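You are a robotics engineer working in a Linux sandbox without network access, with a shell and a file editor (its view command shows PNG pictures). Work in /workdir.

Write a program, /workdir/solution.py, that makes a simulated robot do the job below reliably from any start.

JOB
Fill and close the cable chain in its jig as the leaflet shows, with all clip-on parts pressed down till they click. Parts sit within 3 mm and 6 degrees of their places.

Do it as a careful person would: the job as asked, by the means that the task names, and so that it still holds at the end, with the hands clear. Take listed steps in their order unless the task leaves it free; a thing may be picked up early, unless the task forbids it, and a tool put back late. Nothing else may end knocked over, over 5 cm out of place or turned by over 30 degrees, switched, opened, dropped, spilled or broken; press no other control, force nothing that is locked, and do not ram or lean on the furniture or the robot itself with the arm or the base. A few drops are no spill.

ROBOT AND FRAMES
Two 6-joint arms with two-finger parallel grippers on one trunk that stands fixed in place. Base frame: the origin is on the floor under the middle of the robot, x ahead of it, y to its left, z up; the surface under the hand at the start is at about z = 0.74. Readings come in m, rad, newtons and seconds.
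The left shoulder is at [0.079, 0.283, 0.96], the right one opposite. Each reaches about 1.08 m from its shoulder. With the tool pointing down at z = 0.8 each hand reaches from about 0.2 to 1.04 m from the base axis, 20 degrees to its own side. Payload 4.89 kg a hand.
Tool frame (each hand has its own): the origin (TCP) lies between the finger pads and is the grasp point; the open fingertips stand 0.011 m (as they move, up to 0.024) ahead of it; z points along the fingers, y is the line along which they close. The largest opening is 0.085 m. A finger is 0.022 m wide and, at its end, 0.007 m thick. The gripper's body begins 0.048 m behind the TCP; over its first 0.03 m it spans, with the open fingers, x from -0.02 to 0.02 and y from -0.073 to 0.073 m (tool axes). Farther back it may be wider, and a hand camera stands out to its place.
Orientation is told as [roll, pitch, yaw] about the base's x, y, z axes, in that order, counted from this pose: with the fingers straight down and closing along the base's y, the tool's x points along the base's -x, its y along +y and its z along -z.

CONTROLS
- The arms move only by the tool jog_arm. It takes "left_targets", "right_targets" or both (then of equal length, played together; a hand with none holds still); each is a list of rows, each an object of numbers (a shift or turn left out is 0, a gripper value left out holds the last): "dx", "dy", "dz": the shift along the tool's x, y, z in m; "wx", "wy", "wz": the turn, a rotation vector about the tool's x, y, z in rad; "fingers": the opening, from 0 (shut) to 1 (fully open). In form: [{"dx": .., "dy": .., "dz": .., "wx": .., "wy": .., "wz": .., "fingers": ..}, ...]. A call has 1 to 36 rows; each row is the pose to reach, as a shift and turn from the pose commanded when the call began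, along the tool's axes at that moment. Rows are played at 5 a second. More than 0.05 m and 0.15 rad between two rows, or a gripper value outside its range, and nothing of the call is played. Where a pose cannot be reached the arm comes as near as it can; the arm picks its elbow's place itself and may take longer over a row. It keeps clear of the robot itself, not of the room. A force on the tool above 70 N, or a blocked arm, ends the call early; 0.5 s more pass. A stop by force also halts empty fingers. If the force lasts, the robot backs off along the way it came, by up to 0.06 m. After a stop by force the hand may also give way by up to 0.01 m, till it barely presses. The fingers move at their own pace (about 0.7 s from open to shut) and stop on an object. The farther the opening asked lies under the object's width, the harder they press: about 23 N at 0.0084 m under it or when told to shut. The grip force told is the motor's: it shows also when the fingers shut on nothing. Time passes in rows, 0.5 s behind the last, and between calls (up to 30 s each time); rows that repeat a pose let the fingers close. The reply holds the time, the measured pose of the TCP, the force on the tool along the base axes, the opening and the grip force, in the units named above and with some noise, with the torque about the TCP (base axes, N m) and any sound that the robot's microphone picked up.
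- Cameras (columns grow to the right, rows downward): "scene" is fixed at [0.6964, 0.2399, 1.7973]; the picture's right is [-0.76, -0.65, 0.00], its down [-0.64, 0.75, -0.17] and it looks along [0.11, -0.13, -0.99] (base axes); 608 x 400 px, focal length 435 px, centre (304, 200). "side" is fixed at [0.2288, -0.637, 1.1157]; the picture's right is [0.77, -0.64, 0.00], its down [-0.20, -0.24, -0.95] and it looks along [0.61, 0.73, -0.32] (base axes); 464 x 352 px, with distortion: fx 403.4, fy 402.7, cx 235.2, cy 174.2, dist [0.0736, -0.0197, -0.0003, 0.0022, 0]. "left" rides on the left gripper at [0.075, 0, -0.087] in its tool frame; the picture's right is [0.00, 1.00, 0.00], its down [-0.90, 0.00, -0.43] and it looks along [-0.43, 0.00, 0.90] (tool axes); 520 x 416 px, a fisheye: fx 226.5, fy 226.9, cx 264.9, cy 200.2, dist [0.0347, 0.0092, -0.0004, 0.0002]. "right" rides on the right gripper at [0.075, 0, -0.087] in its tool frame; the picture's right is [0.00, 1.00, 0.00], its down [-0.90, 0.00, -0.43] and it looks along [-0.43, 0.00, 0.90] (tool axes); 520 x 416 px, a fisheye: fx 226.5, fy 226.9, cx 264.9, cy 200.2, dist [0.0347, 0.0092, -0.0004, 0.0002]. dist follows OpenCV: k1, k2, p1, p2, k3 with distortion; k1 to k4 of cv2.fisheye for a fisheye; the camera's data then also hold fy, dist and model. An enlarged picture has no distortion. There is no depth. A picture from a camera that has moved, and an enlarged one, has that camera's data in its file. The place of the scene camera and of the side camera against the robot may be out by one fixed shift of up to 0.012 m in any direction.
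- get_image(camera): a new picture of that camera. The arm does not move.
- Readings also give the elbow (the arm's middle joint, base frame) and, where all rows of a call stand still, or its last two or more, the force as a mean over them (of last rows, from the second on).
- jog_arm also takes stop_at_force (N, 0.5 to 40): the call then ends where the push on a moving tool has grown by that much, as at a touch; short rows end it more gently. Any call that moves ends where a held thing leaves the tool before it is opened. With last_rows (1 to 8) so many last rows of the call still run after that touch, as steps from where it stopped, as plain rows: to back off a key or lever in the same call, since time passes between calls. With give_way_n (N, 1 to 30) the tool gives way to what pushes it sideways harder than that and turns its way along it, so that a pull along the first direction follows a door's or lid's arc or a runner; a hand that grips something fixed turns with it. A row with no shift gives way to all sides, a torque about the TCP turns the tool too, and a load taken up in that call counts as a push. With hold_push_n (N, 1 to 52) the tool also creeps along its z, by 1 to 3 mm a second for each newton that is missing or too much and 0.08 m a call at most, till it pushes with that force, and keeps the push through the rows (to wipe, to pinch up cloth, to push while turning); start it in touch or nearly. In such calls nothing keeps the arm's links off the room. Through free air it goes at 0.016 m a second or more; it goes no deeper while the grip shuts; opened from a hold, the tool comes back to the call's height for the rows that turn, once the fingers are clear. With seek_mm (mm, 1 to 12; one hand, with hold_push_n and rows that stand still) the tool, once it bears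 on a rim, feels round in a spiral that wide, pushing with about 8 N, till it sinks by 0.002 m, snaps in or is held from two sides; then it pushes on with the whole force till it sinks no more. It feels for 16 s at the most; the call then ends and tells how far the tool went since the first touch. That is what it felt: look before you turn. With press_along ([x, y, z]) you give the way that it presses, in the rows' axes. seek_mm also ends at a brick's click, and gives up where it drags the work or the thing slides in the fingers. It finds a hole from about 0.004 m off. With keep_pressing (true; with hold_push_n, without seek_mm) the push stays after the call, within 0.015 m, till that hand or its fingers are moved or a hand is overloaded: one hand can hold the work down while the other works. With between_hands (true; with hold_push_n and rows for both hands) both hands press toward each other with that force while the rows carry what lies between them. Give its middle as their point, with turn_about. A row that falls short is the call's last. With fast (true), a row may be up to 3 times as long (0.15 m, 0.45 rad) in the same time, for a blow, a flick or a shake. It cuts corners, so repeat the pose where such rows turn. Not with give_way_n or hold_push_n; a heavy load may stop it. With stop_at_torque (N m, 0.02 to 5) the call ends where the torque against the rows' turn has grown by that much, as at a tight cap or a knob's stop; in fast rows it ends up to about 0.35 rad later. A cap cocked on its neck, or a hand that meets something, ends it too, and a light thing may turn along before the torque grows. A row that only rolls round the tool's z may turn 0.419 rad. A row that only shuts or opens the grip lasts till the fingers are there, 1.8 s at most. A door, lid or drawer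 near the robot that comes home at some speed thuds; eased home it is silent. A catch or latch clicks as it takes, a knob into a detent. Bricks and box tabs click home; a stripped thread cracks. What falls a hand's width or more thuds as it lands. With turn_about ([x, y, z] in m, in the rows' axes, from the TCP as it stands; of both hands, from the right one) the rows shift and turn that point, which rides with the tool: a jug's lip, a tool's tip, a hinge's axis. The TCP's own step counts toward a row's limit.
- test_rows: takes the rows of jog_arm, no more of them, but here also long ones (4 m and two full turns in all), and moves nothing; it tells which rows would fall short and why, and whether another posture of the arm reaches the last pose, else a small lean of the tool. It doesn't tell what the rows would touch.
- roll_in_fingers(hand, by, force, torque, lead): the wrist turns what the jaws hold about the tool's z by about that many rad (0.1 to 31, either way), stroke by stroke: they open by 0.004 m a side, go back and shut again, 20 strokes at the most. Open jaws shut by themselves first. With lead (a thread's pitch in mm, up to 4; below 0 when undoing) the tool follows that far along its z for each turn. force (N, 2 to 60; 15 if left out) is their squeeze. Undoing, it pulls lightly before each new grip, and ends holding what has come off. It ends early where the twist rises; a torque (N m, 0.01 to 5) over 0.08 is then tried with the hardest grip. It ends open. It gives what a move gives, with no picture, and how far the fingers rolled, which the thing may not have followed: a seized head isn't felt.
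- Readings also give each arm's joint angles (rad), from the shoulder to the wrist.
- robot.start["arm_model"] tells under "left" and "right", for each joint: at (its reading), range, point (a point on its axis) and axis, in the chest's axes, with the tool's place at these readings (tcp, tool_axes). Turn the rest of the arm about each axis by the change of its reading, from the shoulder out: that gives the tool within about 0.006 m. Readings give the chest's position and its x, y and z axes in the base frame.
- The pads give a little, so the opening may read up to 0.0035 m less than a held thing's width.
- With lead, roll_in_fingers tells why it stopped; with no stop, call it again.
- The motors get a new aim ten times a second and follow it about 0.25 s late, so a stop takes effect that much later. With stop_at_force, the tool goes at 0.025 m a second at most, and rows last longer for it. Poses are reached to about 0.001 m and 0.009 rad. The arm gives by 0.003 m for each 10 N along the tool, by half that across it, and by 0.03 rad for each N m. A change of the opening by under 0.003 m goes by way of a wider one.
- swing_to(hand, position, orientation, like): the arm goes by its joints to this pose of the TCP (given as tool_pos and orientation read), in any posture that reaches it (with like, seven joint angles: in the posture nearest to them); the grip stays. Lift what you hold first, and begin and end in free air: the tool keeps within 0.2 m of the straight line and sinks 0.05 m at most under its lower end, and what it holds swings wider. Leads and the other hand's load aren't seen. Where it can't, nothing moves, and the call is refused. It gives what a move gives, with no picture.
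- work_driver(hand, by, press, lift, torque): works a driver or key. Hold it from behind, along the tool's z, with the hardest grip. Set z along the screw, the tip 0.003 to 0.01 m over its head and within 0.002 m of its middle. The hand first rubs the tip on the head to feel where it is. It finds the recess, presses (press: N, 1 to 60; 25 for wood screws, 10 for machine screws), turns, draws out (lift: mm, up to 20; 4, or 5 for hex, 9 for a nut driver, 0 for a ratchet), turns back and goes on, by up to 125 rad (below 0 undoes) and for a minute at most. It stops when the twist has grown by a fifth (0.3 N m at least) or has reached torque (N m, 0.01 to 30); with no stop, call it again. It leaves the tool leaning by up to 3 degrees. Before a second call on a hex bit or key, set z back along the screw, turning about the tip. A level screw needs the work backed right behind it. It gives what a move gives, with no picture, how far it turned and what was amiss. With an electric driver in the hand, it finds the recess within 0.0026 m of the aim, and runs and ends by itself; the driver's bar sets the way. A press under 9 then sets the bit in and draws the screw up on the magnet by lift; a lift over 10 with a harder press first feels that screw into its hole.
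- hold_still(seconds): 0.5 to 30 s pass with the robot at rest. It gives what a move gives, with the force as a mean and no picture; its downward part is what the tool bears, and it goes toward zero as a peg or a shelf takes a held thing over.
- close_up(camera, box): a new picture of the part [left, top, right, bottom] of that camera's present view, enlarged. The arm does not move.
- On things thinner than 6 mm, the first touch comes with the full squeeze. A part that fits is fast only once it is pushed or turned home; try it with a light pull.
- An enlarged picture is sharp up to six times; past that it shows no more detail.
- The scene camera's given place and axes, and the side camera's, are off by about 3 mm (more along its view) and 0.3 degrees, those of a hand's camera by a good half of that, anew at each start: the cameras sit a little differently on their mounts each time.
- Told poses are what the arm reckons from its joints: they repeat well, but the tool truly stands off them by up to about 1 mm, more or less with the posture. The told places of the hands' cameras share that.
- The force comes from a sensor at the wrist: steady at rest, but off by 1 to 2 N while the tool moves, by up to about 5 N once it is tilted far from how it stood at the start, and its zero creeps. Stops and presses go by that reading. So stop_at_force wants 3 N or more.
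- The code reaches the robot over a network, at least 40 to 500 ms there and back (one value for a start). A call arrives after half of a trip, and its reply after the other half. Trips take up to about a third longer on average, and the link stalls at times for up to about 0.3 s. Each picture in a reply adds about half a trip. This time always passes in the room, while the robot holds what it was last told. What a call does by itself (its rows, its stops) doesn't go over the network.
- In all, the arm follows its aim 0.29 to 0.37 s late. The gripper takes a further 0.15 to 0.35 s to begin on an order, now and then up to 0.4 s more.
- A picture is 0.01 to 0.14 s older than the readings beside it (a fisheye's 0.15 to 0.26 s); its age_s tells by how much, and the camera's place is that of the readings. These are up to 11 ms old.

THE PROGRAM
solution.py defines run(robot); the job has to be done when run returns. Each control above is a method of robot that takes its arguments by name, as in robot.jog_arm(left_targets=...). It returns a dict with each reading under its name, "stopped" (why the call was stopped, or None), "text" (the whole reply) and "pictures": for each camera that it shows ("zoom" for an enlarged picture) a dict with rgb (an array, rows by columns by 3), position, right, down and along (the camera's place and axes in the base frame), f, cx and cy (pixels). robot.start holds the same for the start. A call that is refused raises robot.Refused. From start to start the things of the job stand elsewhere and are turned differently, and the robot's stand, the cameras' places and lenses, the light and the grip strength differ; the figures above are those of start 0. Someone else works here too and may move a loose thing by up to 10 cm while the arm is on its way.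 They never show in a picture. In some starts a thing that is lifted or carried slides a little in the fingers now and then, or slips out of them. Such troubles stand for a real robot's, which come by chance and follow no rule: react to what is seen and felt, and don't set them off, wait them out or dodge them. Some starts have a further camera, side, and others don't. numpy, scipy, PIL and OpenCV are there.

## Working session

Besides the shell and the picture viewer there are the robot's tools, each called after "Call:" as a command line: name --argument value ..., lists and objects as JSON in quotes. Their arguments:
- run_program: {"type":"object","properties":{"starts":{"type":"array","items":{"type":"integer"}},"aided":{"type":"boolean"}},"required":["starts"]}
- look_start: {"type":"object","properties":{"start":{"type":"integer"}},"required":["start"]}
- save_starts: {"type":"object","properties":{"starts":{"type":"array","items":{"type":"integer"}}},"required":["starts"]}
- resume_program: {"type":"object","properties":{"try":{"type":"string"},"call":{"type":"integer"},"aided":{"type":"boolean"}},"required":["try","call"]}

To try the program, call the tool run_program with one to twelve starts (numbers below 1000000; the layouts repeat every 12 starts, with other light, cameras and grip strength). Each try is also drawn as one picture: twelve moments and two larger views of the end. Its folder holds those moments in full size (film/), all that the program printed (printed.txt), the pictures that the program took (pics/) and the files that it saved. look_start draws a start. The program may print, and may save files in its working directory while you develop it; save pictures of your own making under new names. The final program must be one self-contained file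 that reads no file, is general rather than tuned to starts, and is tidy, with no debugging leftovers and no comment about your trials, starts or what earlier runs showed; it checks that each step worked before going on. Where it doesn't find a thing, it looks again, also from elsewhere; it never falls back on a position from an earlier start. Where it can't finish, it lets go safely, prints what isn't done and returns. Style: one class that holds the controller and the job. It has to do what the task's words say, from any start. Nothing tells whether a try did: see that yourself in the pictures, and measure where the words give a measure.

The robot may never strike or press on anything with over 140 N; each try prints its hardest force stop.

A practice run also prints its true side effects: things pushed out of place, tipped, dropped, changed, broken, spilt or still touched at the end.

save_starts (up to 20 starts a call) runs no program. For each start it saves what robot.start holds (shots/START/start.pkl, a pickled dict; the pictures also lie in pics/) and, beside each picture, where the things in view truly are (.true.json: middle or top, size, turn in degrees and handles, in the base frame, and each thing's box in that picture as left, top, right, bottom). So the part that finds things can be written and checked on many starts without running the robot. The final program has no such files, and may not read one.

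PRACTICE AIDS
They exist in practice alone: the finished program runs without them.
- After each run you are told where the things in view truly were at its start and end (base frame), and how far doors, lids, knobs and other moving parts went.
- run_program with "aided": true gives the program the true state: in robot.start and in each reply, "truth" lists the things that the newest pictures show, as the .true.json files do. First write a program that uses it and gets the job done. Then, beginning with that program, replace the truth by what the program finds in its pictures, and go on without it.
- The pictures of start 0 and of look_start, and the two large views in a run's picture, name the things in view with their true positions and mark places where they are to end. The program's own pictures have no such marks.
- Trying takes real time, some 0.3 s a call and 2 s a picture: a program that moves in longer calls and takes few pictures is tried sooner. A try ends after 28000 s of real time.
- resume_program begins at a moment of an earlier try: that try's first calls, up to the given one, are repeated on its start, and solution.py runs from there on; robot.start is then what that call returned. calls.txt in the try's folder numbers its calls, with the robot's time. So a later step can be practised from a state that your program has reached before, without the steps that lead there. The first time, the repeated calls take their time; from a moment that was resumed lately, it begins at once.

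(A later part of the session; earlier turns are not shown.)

```bash
cd /workdir && cat src/d*.py
```

```text
# ---------------------------------------------------------------- the arms

WRIST_TO_TCP, WRIST_LINK, WRIST_OFFSET, ARM_LENGTH = 242.0, 100.0, 134.0, 817.0


def posture(shoulder, tools):
    """How the arm stands for each tool pose: its wrist's roll, and its strain, which is infinite out of reach."""
    side, pointing = np.sign(shoulder[1]), tools[..., :3, 2]
    wrist = tools[..., :3, 3] - WRIST_TO_TCP * pointing
    out = wrist - shoulder
    heading = np.arctan2(out[..., 1], out[..., 0])
    heading = heading + side * np.arcsin(WRIST_OFFSET / np.maximum(length(out[..., :2]), WRIST_OFFSET))
    lateral = np.stack([-np.sin(heading), np.cos(heading), 0 * heading], -1)
    normal = np.cross(pointing, lateral)
    hinge = unit(normal)
    knuckle = wrist - WRIST_LINK * hinge + side * WRIST_OFFSET * lateral
    spare = ARM_LENGTH - length(knuckle - shoulder)
    roll = np.arctan2((hinge * tools[..., :3, 1]).sum(-1), -(hinge * tools[..., :3, 0]).sum(-1))
    possible = ((spare > 8) & (spare < 520) & (abs(roll) < 2.9) & (length(normal) > 0.4)
                & (np.cross(hinge, lateral)[..., 2] > -0.2) & (hinge[..., 2] > -0.85)
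                & (np.minimum(wrist[..., 2], knuckle[..., 2]) > TABLE + 125))
    steepness = tools[..., 2, :3] @ unit(CAMERA[:3, 3])
    strain = ramp(spare, 40, 0) ** 2 + 0.04 * roll ** 2 + 4 * (1 + pointing[..., 2]) + ramp(steepness, 0.65, 0.1)
    return Record(roll=roll, wrist=wrist, strain=np.where(possible, strain, np.inf))


def viewpoint(point, distance, lean, yaw=0.0):
    """The tool pose whose camera sees the point past the fingertips."""
    return pose(point, lean) @ turned(yaw * Z) @ FINGERS_DOWN @ pose(-distance * Z, 0.1 * Y) @ pose(-CAMERA[:3, 3])


def line(start, end, step=45.0):
    """Poses from start to end, close enough to be rows."""
    shift, turn = end[:3, 3] - start[:3, 3], turn_of(inv(start) @ end)
    count = int(max(length(shift) / step, length(turn) / 0.12)) + 1
    return [pose(share * shift) @ start @ turned(share * turn) for share in np.arange(1, count + 1) / count]


def sweep(shoulder, start, end, outline, ceiling):
    """Rows from above start to above end that unwind the wrist and keep the outline's points over the ceiling."""
    ends = posture(shoulder, np.array([start, end]))
    first, last = (np.r_[turn_between(-Z, frame[:3, 2]), wrist[:2], frame[2, 3], roll]
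                   for frame, wrist, roll in zip((start, end), ends.wrist, ends.roll))
    path, effort = [], [0.0]
    for values in np.linspace(first, last, 300):
        frame = pose(values[3:6], values[:3]) @ FINGERS_DOWN
        frame[:2, 3] += WRIST_TO_TCP * frame[:2, 2]
        frame = frame @ turned((values[6] - posture(shoulder, frame).roll) * Z)
        path.append(raised(frame, max(0, ceiling - apply(frame, outline)[:, 2].min())))
    for a, b in zip(path, path[1:]):
        effort.append(effort[-1] + max(length(b[:3, 3] - a[:3, 3]) / 38, length(turn_of(inv(a) @ b)) / 0.11))
    marks = np.linspace(0, effort[-1], int(effort[-1]) + 2)[:-1]
    return [path[index] for index in np.searchsorted(effort, marks)] + path[-1:]


# ---------------------------------------------------------------- ways to grip


def variants(kind, frame):
    """The poses in which a part looks the same as in this one."""
    frames = [frame]
    if kind in CABLE_RADIUS:
        frames = [frame @ turned((np.arctan2(-frame[2, 1], frame[2, 2]) + roll) * X) for roll in span(1.0, 0.08)]
    return frames if kind in ONE_WAY else frames + [frame @ turned(PI * Z) for frame in frames]


def same_way(item, frame):
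    """Of the poses that look like this one, that which points the way the thing does."""
    return max(variants(item.kind, frame), key=lambda variant: variant[:3, 0] @ item.pose[:3, 0])


def contact_patch(shape, axis, mid, width):
    """Points, one for each square millimetre, midway between the faces that the pads bear on."""
    ranges = [centre + span(size / 2, 1.0) for centre, size in zip(shape.middle + 0.01, shape.high - shape.low)]
    ranges[axis] = [mid]
    points, across = grid(*ranges), (width / 2 - 0.2) * np.eye(3)[axis]
    return points[(depth_outside(shape, points + across) < 0) & (depth_outside(shape, points - across) < 0)]


def collect(shape, found, give):
    """Grips as columns: the tool's pose in the part's frame, the width and depth held, and how poor the hold is.

    `give` tells by how much the fingers may close beyond that width.
    """
    poses, widths, depths, costs = (np.array(column) for column in zip(*found))

    @lru_cache(None)
    def fits_round(index, play):
        return all(gap(thing(hand_shape(widths[index] + wider), poses[index]), [thing(shape, pose())], 2) > room
                   for wider, room in ((1, 0.1), (play, 1.5)))

    return Record(poses=poses, widths=widths, depths=depths, costs=costs - costs.min(), give=give, fits_round=fits_round)


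@lru_cache(None)
def grips(kind):
    """All the ways to hold a part with the pads flat on its faces."""
    shape, found = SHAPES[kind], []
    for axis, mid, width in GRIP_FACES[kind]:
        patch, closing = contact_patch(shape, axis, mid, width), np.eye(3)[axis]
        for angle in span(0.8, PI / 12) if kind in CABLE_RADIUS else np.arange(24) * PI / 12:
            ahead = apply(turned(angle * closing), X if axis == 2 else -Z)
            axes = np.c_[np.cross(closing, ahead), closing, ahead]
            xs, _, zs = (patch @ axes).T
            for x in (xs.min() + xs.max()) / 2 + span(np.ptp(xs) / 2 + 2, max(4, np.ptp(xs) / 24)):
                under = abs(xs - x) < 10.5
                for depth in (2.5, 4, 6, 8, 10.5, 13, 16, 20) if under.any() else ():
                    tip = zs[under].min() + depth
                    touched = patch[under & (zs < tip - 1.4)]
                    if len(touched) >= 6:
                        frame = pose(axes @ (x, mid, tip - tip_lead(width)))
                        frame[:3, :3] = axes
                        lever = length((touched.mean(0) - PRESS_POINTS.get(kind, 0))[:2])
                        cost = 40 / len(touched) + 0.02 * lever + 0.015 * depth + ramp(depth, 6, 0)
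                        found += [(frame @ turned(roll * Z), width, depth, cost) for roll in (0, PI)]
    return collect(shape, found, 3)


def rough_grips(part):
    """Ways to pinch a part askew as it lies, good enough to bring it out of a tight or distant place."""
    found = []
    for yaw, pitch, roll in product(np.arange(24) * PI / 12, span(0.8, 0.26), span(0.25, 0.25)):
        frame = inv(part.pose) @ pose(middle(part), yaw * Z) @ FINGERS_DOWN @ turned((roll, pitch, 0))
        points = apply(inv(frame), part.shape.points)
        for x in span(min(np.ptp(points[:, 0]) / 2 - 3, 36), max(4, part.shape.radius / 5)):
            _, ys, zs = points[abs(points[:, 0] - x) < 12].T
            top = max(zs[ys < ys.min() + 2].min(), zs[ys > ys.max() - 2].min())
            width = np.ceil(np.ptp(ys))
            for depth in (2.5, 4, 7) if width < 55 else ():
                cost = 0.06 * width + 0.06 * abs(x) + 5 * abs(roll) + 3 * ramp(depth, 7, 0)
                found.append((frame @ pose((x, ys.min() + width / 2, top + depth - tip_lead(width))), width, depth, cost))
    return collect(part.shape, found, 8) if found else grips(part.kind)


def site(shoulders, kind, holds, frames, obstacles, plays, misses=()):
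    """What it takes to hold a part in one of these poses. Tool poses like those that missed it count as dearer.

    `bounds` has the least cost for each hand and grip; `way` works one out, with the room the fingers need.
    """
    frames = np.array([variant for frame in frames for variant in variants(kind, frame)])
    tools = frames[:, None] @ holds.poses
    height = tools[..., 2, 3] - TABLE
    for width in set(holds.widths):
        chosen = holds.widths == width
        height[:, chosen] += (tools[:, chosen, 2, :3] @ hand_shape(width + plays[0]).corners.T).min(2)
    risk = np.where(height > 0.3, ramp(height, 4, 0) ** 2, np.inf)
    for miss in misses:
        risk += 2 * ramp(length((tools - miss)[..., :3, 3]) + 40 * length((tools - miss)[..., :3, 2]), 25, 5)
    strains = {hand: posture(shoulders[hand], tools).strain + risk for hand in HANDS}

    @lru_cache(None)
    def way(hand, index):
        best, width, costs = Record(cost=np.inf), holds.widths[index], strains[hand][:, index]
        for variant in np.argsort(costs)[:6]:
            if costs[variant] >= best.cost or not holds.fits_round(index, plays[0]):
                break
            tool = tools[variant, index]
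            shut = gap(thing(hand_shape(width), tool), obstacles, 4)
            for play in plays if shut > 0.5 else ():
                cost = costs[variant] + 0.08 * (plays[0] - play)
                if cost < best.cost and holds.fits_round(index, play):
                    room = gap(thing(hand_shape(width + play), tool), obstacles, shut)
                    cost += 1.5 * ramp(room, 4, 0) ** 2
                    if room > 0.5 and cost < best.cost:
                        best = Record(cost=cost, hand=hand, tool=tool, pose=frames[variant], grip=holds.poses[index],
                                      width=width, opening=width + play, depth=holds.depths[index], give=holds.give,
                                      hold=holds.costs[index])
        return best

    return Record(bounds={hand: strains[hand].min(0) for hand in HANDS}, way=way, holds=holds)


def plan_carry(here, there):
    """The best grip that both takes a part up here and puts it down there, or None."""
    bounds = np.array([here.holds.costs + here.bounds[hand] + 1.5 * there.bounds[hand] for hand in HANDS])
    best, patience = Record(cost=np.inf), 200
    for side, index in zip(*np.unravel_index(np.argsort(bounds, axis=None), bounds.shape)):
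        if bounds[side, index] >= best.cost or patience == 0:
            break
        put = there.way(HANDS[side], index)
        take = here.way(HANDS[side], index) if put.cost < np.inf else put
        cost = here.holds.costs[index] + take.cost + 1.5 * put.cost
        if cost < best.cost:
            best = Record(cost=cost, take=take, put=put, meeting=None)
        patience -= best.cost < np.inf
    return best if best.cost < np.inf else None


def some_ways(place, hand, count=120):
    """A varied choice of the ways in which the hand can hold the part there."""
    bounds = place.bounds[hand] + place.holds.costs
    order = np.argsort(bounds + np.random.default_rng(0).uniform(0, 3, len(bounds)))[:np.isfinite(bounds).sum()]
    return list(islice((way for way in map(partial(place.way, hand), order) if way.cost < np.inf), count))


def plan_handover(shoulders, spot, ceiling, here, there):
    """The best pair of grips, and a pose over the spot in which the part passes from one to the other, or None."""
    meetings = np.array([pose((*spot[:2], ceiling + height), turn) for height in (30, 70, 110)
                         for turn in Rotation.random(700, random_state=0).as_rotvec()])
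    pairs = [(take, put) for hand in HANDS for take, put in product(some_ways(here, hand), some_ways(there, OTHER[hand]))]

    def guess(pair):
        tips, cosine = [apply(way.grip, 15 * Z) for way in pair], pair[0].grip[:3, 2] @ pair[1].grip[:3, 2]
        crowding = ramp(length(tips[0] - tips[1]), 45, 10) + ramp(cosine, 0, 0.7) + 3 * ramp(cosine, -0.45, -0.7)
        return sum(way.cost + way.hold for way in pair) + 4 * crowding

    best = Record(cost=np.inf)
    for take, put in sorted(pairs, key=guess)[:400]:
        giver, taker = ([thing(hand_shape(way.width + play), way.grip @ pose(-back * Z))
                         for play, back in ((0, 0), (8, 0), (8, 15), (8, 35))] for way in (take, put))
        room = min(gap(giver[0], taker, 12), gap(taker[0], giver, 12))
        if room > 2.5:
            strain, apart = 0, 0
            for way in (take, put):
                tools = meetings @ way.grip
                arm = posture(shoulders[way.hand], tools)
                low = (tools[:, 2, :3] @ hand_shape(way.opening).corners.T).min(1) + tools[:, 2, 3]
                strain = strain + np.where(low > ceiling, arm.strain, np.inf)
                apart = apart + SIDE[way.hand] * arm.wrist[:, 1]
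            strain = np.where(apart > 260, 0.3 * strain + (meetings[:, 2, 3] - ceiling - apart) / 400, np.inf)
            cost = take.cost + take.hold + put.cost + put.hold + 3 * ramp(room, 12, 0) ** 2 + strain.min()
            if cost < best.cost:
                best = Record(cost=cost, take=take, put=put, meeting=meetings[strain.argmin()])
    return best if best.cost < np.inf else None
```

```bash
cd /workdir && sed -n 1,370p src/f*.py
```

```text
# ---------------------------------------------------------------- the controller and the job

TAKE_PLAYS = (12, 7, 3.5)  # how much wider than a part the fingers open, the roomiest first
PUT_PLAYS = (5, 3.5)
ALIGNED = (8, 8, 8, 0.003, 0.003, 0.005)
LOCAL = (3, 3, 1.0, 0.004, 0.004, 0.008)
SEATED = (1.5, 1.5, 1.0, 0.01, 0.01, 0.02)
IN_HAND = (2.5, 0.4, 2.5, 0.015, 0.06, 0.015)
SLID = (5, 0.6, 5, 0.015, 0.15, 0.015)
SEEK = [(0, 0), (0, 0), (0, 0.7), (0, -0.7), (1, 0), (-1, 0), (0, 1.5), (0, -1.5)]
TABLE_SPOTS = grid(np.arange(590, 1110, 2.5), span(720, 2.5), [TABLE])
CHAIN_GRIP = pose((25, -41.25, 30)) @ FINGERS_DOWN @ pose(-tip_lead(8.5) * Z)


class ChainFitter:
    """Drives both arms through the leaflet's steps. A step that goes wrong raises RuntimeError and is tried anew."""

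    def __init__(self, robot):
        self.robot = robot
        self.readings = start = robot.start
        self.shoulders = {hand: 1000 * (np.array(start["arm_model"][hand]["point"][0]) @ np.array(start["chest axes"])
                                        + start["chest position"]) for hand in HANDS}
        self.mounts = {"scene": camera_pose(start["pictures"]["scene"]), **dict.fromkeys(HANDS, CAMERA)}
        kinds = (*FIXTURES, *(kind for step in STEPS for kind, _ in step))
        self.things = [Record(kind=kind, shape=SHAPES[kind], pose=None, loose=kind not in FIXTURES, checked=False,
                              outset=None, routes=[], misses=[]) for kind in kinds]
        self.chain, self.plate = self.things[:2]
        self.held = dict.fromkeys(HANDS)
        self.clicked, self.presses = False, 0  # of the part in work
        self.views = []

    # ---- what is known

    def tool(self, hand):
        turn = Rotation.from_euler("xyz", self.readings[hand + "_orientation"]).as_rotvec()
        return pose(1000 * np.array(self.readings[hand + "_tool_pos"]), turn) @ FINGERS_DOWN

    def carrier(self, camera):
        return self.tool(camera) if camera in HANDS else pose()

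    def opening(self, hand):
        return 1000 * self.readings[hand + "_width"]

    def gripper(self, hand, with_camera=True):
        return thing(hand_shape(round(self.opening(hand)), with_camera), self.tool(hand))

    def others(self, *left_out):
        """The things whose places are known, without those named and those in a hand."""
        left_out += tuple(hold.part for hold in self.held.values() if hold)
        return [item for item in self.things if item.pose is not None and not any(item is out for out in left_out)]

    def obstacles(self, part):
        """What a hand must keep clear of at a part. The leaflet leans back behind the cables, and behind any part."""
        foot = max(236, *apply(inv(self.chain.pose) @ part.pose, part.shape.corners) @ (0, 1, -0.75) + 3)
        return [*self.others(part), thing(SHAPES["leaflet"], self.chain.pose @ pose(foot * Y))]

    def ceiling(self):
        """The level over which hands and parts travel."""
        return max([TABLE + 52, *map(highest, self.others())]) + 28

    def place(self, item, frame):
        """Note a thing's pose, and the poses that follow from it."""
        if item is self.chain:
            self.plate.pose = frame
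        if item.kind == "tray" and item.pose is None:
            parts = [part for part in self.things if part.kind in ("separator", "comb")]
            for part, (_, spot) in zip(parts, TRAY_SPOTS):
                part.pose = frame @ spot if part.pose is None else part.pose
        item.pose = frame

    # ---- moving

    def jog(self, hand, rows, **options):
        """Play rows; tells whether they ran to their end."""
        self.readings = self.robot.jog_arm(**{hand + "_targets": rows}, **options)
        sounds = [text for text in self.readings["text"].splitlines() if text.startswith("heard")]
        self.clicked |= any("snap" in sound or "click" in sound for sound in sounds)
        hold = self.held[hand]
        if hold:
            hold.part.pose = self.tool(hand) @ inv(hold.grip)
            if self.opening(hand) < 1.2 or "left the tool" in (self.readings["stopped"] or ""):
                self.held[hand] = hold.part.pose = None
                raise RuntimeError(f"the {hold.part.kind} slipped out of the fingers")
        return not self.readings["stopped"]

    def follow(self, hand, path, **options):
        start, path = self.tool(hand), path + path[-1:]
        for first in range(0, len(path), 36):
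            steps = [inv(start) @ frame for frame in path[first:first + 36]]
            rows = [dict(zip(("dx", "dy", "dz", "wx", "wy", "wz"), np.r_[step[:3, 3] / 1000, turn_of(step)].tolist()))
                    for step in steps]
            if not self.jog(hand, rows, **options):
                return False
            start = start @ steps[-1]
        return True

    def creep(self, hand, force, *legs):
        """Go through the legs, each a goal and a step, till that force is felt; tells whether the way was free."""
        path = [self.tool(hand)]
        for goal, step in legs:
            path += line(path[-1], goal, step)
        return self.follow(hand, path[1:], stop_at_force=force)

    def come_to_rest(self, hand):
        for _ in range(4):
            before = self.tool(hand)
            self.jog(hand, [{"dz": 0.0}])
            if length(turn_of(inv(before) @ self.tool(hand))) < 0.005:
                return

    def set_fingers(self, hand, opening):
        row = {"fingers": min(1.0, float(opening) / FULL_OPENING)}
        for _ in range(3):
            if self.jog(hand, [row, row]):
                return

    def travel(self, hand, goal):
        """Bring a hand to the goal or, where that lies among the things, straight above it."""
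        if not self.held[OTHER[hand]] and not np.allclose(goal, self.parking(hand)):
            self.park(OTHER[hand])
        outline, hold = self.gripper(hand).shape.corners, self.held[hand]
        if hold:
            outline = np.vstack([outline, apply(inv(hold.grip), hold.part.shape.corners)])
        for _ in range(2):
            over = sweep(self.shoulders[hand], self.tool(hand), goal, outline, self.ceiling())
            if self.follow(hand, line(self.tool(hand), over[0], 20) + over):
                return self.come_to_rest(hand)
        raise RuntimeError(f"the {hand} arm was stopped on its way: {self.readings['stopped']}")

    def parking(self, hand):
        return pose((450, 550 * SIDE[hand], 1000)) @ FINGERS_DOWN

    def park(self, hand):
        if length(turn_of(inv(self.tool(hand)) @ self.parking(hand))) > 0.1 or length(
                self.tool(hand)[:3, 3] - self.parking(hand)[:3, 3]) > 20:
            self.travel(hand, self.parking(hand))

    # ---- looking

    def view_of(self, camera, picture):
        hands = [self.gripper(hand, with_camera=False) for hand in HANDS]
        return make_view(camera, picture, self.carrier(camera) @ self.mounts[camera], hands)

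    def look(self, camera, point, radius):
        """An enlarged view of what lies within the radius round a point."""
        lens = self.robot.start["pictures"][camera]
        size = np.array(lens["rgb"].shape[1::-1])
        local = apply(inv(self.carrier(camera) @ self.mounts[camera]), point)
        if lens.get("model") == "fisheye":
            centre = unit(local[:2]) * np.arctan2(length(local[:2]), local[2])
            half = np.full(2, np.arctan2(radius, length(local)))
        else:
            centre, half = local[:2] / local[2], radius / local[2] * size / size[1]
        centre = np.clip(lens["f"] * centre + (lens["cx"], lens["cy"]), 0, size)
        corners = np.clip([centre - lens["f"] * half, centre + lens["f"] * half], 0, size).round().astype(int)
        return self.view_of(camera, self.robot.close_up(camera=camera, box=corners.ravel().tolist())["pictures"]["zoom"])

    def go_and_look(self, point, radius, earlier=(), item=None):
        """Take a free hand's camera to where it sees the point well, from another side than the earlier views."""
        free = [hand for hand in HANDS if not self.held[hand]]
        busy = [self.gripper(hand) for hand in HANDS if self.held[hand]]
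        leans = [lean for lean in grid(span(0.9, 0.15), span(0.9, 0.15), [0]) if length(lean) < 0.95]
        tools = np.array([viewpoint(point, max(380 if busy else 240, 1.7 * radius), lean) for lean in leans])
        eyes, bodies = (tools @ CAMERA)[:, :3, 3], [thing(hand_shape(FULL_OPENING), tool) for tool in tools]
        costs = np.array([0.0 if lowest(body) > self.ceiling() else 50.0 for body in bodies])
        for view in earlier:
            apart = unit(eyes - point) - unit(view.eye - point)
            if item and item.kind in CABLE_RADIUS:
                apart = apart @ item.pose[:3, :3] * (0.8, 1.6, 1.6)
            costs += 8 * ramp(length(apart), 0.62, 0)
        if item:
            marks = apply(item.pose, inner_points(item.shape, 40))
            marks = marks[length(marks - point) < radius]
            near = busy + [other for other in self.others(item) if gap(item, [other], 60) < 60]
            costs += [3 * (1 - in_sight(marks, eye, near).mean()) for eye in eyes]
        for holder in busy:
            beside = SIDE[free[0]] * ((tools - holder.pose) @ pose(-WRIST_TO_TCP * Z))[:, 1, 3] > 260
            costs += np.where(beside & [gap(body, busy, 70) >= 70 for body in bodies], 0, np.inf)
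        costs = np.array([costs + 0.5 * posture(self.shoulders[hand], tools).strain
                          + length(tools[:, :3, 3] - self.tool(hand)[:3, 3]) / 600 for hand in free])
        if not np.isfinite(costs.min()):
            raise RuntimeError("no hand can look there")
        side, index = np.unravel_index(costs.argmin(), costs.shape)
        self.travel(free[side], tools[index])
        return self.look(free[side], point, radius)

    def two_views(self, point, radius, earlier=(), item=None):
        first = self.go_and_look(point, radius, earlier, item)
        return [first, self.go_and_look(point, radius, [first], item)]

    def overview(self):
        for hand in HANDS:
            self.park(hand)
        return self.view_of("scene", self.robot.get_image(camera="scene")["pictures"]["scene"])

    def wide_views(self):
        """Views of the table: first the scene camera's, then ones from the hands."""
        yield self.overview()
        for y in (450, 150, -150, -450):
            yield self.go_and_look(np.array([830, y, TABLE]), 280)

    def trace(self, part):
        """An overview that tells where a part may have got to since work on it began."""
        view = self.overview()
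        part.outset = part.outset or (view, [] if part.pose is None else [thing(part.shape, part.pose)])
        return narrow_down(view, *part.outset)

    def survey(self, wanted, tumbled=False, false_spots=()):
        """Search the table for the wanted things; those not found stay without a pose."""
        for wide in self.wide_views():
            for item in sorted(wanted, key=lambda item: SEARCH_ORDER.index(item.kind)):
                if item.pose is not None:
                    continue
                spots, known, best = TABLE_SPOTS, self.others(), Record(quality=0.0)
                cables = [middle(other) for other in known if other.kind in CABLE_RADIUS]
                if item.kind == "cable rack" and cables:
                    spots = spots[length(spots - np.median(cables, axis=0)) < 40]
                for false_spot in false_spots:
                    spots = spots[length(spots - false_spot) > 35]
                for frame in likely_poses(item, wide, known, spots, tumbled):
                    spot = apply(frame, item.shape.middle)
                    view = self.look(wide.camera, spot, item.shape.radius + 50)
                    best = max(best, match(item, [view], known, spot, 20, tumbled), key=lambda found: found.quality)
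                    if best.quality > 0.75:
                        break
                if best.quality > 0.5:
                    self.place(item, best.pose)
            if all(item.pose is not None for item in wanted):
                return

    def find_chain(self):
        """Measure the chain from all round. Those views, and one of each hand's pads, also set the cameras right."""
        chain = self.chain
        self.survey([chain])
        if chain.pose is None:
            raise RuntimeError("the chain is nowhere to be seen")
        views, sightings = [self.look("scene", middle(chain), 190)], []
        for hand in HANDS:
            self.set_fingers(hand, FULL_OPENING)
            pads = Record(kind="pads", shape=make_shape(pad_solids(self.opening(hand))), pose=self.tool(hand))
            view = self.look(hand, pads.pose[:3, 3], 61)
            view.hands = []
            starts = [pose(shift) @ pads.pose for shift in grid(*[(-3.6, -1.2, 1.2, 3.6)] * 3)]
            sightings.append((view, pads, best_of(refit(pads, [view], [], 2, ALIGNED, frame=start) for start in starts)))
            for lean, yaw in ((-0.35 * Y, -1.4), ((0.5, -0.3, 0), -0.4), ((-0.5, -0.3, 0), 0.4), (-0.35 * Y, 1.4)):
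                tool = viewpoint(middle(chain), 270, lean, yaw)
                if np.isfinite(posture(self.shoulders[hand], tool).strain):
                    self.travel(hand, tool)
                    views.append(self.look(hand, middle(chain), 175))
        for view in views:
            rough = same_way(chain, match(chain, [view], [], middle(chain), 24, False).pose)
            seen = refit(chain, [view], [], 6, ALIGNED, frame=rough)
            sightings.append((view, chain, refit(chain, [view], [], 2, FREE, frame=seen.pose)))
        sightings = [sighting for sighting in sightings if sighting[2].quality > 0.55]
        if len(sightings) < 5:
            raise RuntimeError("the chain does not look as the leaflet shows it")
        moves = reconcile(sightings, chain)
        self.mounts = {camera: mount @ moves[camera] for camera, mount in self.mounts.items()}
        self.place(chain, min(variants("chain", chain.pose @ moves["chain"]), key=lambda frame: frame[1, 0]))

    def inspect(self, part, overview, earlier=()):
        """Measure a part near its noted place, and its neighbours, from two sides. Returns what was found."""
        centre = middle(part)
        if part.kind in CABLE_RADIUS:
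            self.views = [view for end in (-0.9, 0.9)
                          for view in self.two_views(apply(part.pose, end * CABLE_HALF * X), 100, (), part)]
            return match_cable(part, self.views, [other for other in self.others(part) if not other.loose])
        views = self.views = self.two_views(centre, 100, earlier, part)
        for other in self.others(part):
            in_view = length(middle(other) - centre) < 85 or other.shape.radius > 100
            if not other.checked and other.kind in SEARCH_ORDER[1:] and in_view and gap(part, [other], 55) < 55:
                if other.loose and other.shape.radius < 100:
                    found = match(other, views, self.others(other, part), middle(other), 10, False)
                else:
                    found = refit(other, views, self.others(other), 5, FLAT)
                if found.quality > 0.55:
                    other.pose, other.checked = found.pose, other.loose
        return match(part, views, self.others(part), centre, 35 if earlier else 20, True, overview)

    def guesses(self, part):
        """Poses in which a lost part may lie: where an overview, which comes along, has changed; then anywhere."""
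        overview = self.trace(part)
        for frame in likely_poses(part, overview, self.others(part), TABLE_SPOTS + 14 * Z, True)[:3]:
            yield frame, overview
        false_spots = []
        for _ in range(3):
            part.pose = None
            self.survey([part], True, false_spots)
            if part.pose is None:
                return
            false_spots.append(middle(part))
            yield part.pose, None

    def locate(self, part):
        """Find a part exactly, also if it is no longer where it was."""
        overview = self.trace(part)
        best = Record(quality=0.0) if part.pose is None else self.inspect(part, overview)
        for number, (guess, overview) in enumerate(self.guesses(part) if best.quality < 0.6 else ()):
            for _ in range(3):
                part.pose = guess
                found = self.inspect(part, overview, self.views)
                best, guess = max(best, found, key=lambda rival: rival.quality), found.pose
                if not 0.2 < found.quality < 0.66:
                    break
            if best.quality > (0.58 if number < 2 else 0.5):
                break
        part.checked = best.quality > 0.5
        part.pose = best.pose if part.checked else None
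        if not part.checked:
            raise RuntimeError(f"the {part.kind} is nowhere to be seen")

    # ---- handling

    def close_on(self, part, way):
        force = np.array(self.readings[way.hand + "_ft_force"])
        self.set_fingers(way.hand, 0)
        jammed = length((self.readings[way.hand + "_ft_force"] - force)[:2]) > 9 and not self.held[OTHER[way.hand]]
        if jammed or not max(1.2, way.width - way.give) < self.opening(way.hand) < way.width + 2:
            self.set_fingers(way.hand, way.opening)
            raise RuntimeError(f"the fingers did not close on the {part.kind} as they should")
        grip = way.grip @ pose((inv(part.pose @ way.grip) @ self.tool(way.hand))[:3, 3] * (1, 0, 1))
        self.held[way.hand] = Record(part=part, grip=grip, planned=grip, quality=0.45)

    def take(self, part, way):
        hand = way.hand
        self.travel(hand, way.tool)
        self.set_fingers(hand, way.opening)
        if not self.creep(hand, 6, (raised(way.tool, 24), 5)):
            raise RuntimeError(f"something is in the way above the {part.kind}")
        view = self.look(hand, apply(way.tool, 20 * Z), min(part.shape.radius + 25, 90))
        seen = refit(part, [view], self.others(part), 3, (1, 1, 0.3, 0.003, 0.003, 0.01), frame=way.pose)
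        if seen.quality < 0.2:
            raise RuntimeError(f"the {part.kind} is no longer where it was")
        part.pose, tool = seen.pose, seen.pose @ way.grip
        deeper = 2.0 if way.depth < 5 else 0.5
        self.creep(hand, 4, (raised(tool, 22), 1), (raised(tool, 5), 4), (raised(tool, -deeper), 1.2))
        if self.tool(hand)[2, 3] > tool[2, 3] + 2.5:
            raise RuntimeError(f"the fingers met something on their way down to the {part.kind}")
        self.close_on(part, way)
        if not self.creep(hand, 15, (raised(self.tool(hand), 16), 4)):
            raise RuntimeError(f"the {part.kind} does not come free")

    def release(self, hand, opening):
        self.held[hand] = None
        self.set_fingers(hand, opening)

    def withdraw(self, hand):
        self.creep(hand, 25, (raised(self.tool(hand), 24), 5))

    def check_hold(self, hand):
        """Refine how the part lies in the fingers with the hand's own camera. Returns the view and how well it fits."""
        hold, tool = self.held[hand], self.tool(hand)
        view = self.look(hand, apply(tool, 45 * Z), 100)
        seen = refit(hold.part, [view], self.others(), 3, IN_HAND, tool[:3, :3], tool @ inv(hold.planned))
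        if seen.quality > min(hold.quality, 0.6):
            hold.part.pose, hold.grip, hold.quality = seen.pose, inv(seen.pose) @ tool, seen.quality
        return view, seen.quality

    def review_hold(self, hand, own_view):
        """Let the other hand look, too, whether the part has slid or swung between the pads."""
        hold, tool, known = self.held[hand], self.tool(hand), self.others()
        part, axes = hold.part, tool[:3, :3]
        views = [own_view, self.go_and_look(middle(part), min(part.shape.radius + 45, 120), [own_view], part)]
        prepared = prepare(views, part.kind, grain(part.shape), middle(part), known)
        shifts = grid([0] if part.kind in CABLE_RADIUS else span(15, 0.7), [0], span(15, 0.7)) @ axes.T
        swung = [turned_about(apply(tool, 15 * Z), swing * axes[:, 1]) @ part.pose for swing in span(0.6, 0.15)]
        frames = [explore(thing(part.shape, frame), prepared, shifts, np.outer(span(0.05, 0.05), axes[:, 1]))
                  for frame in swung]
        unmoved = refit(part, views, known, 3, SLID, axes)
        slid = best_of(refit(part, views, known, 3, SLID, axes, frame) for frame in frames)
```

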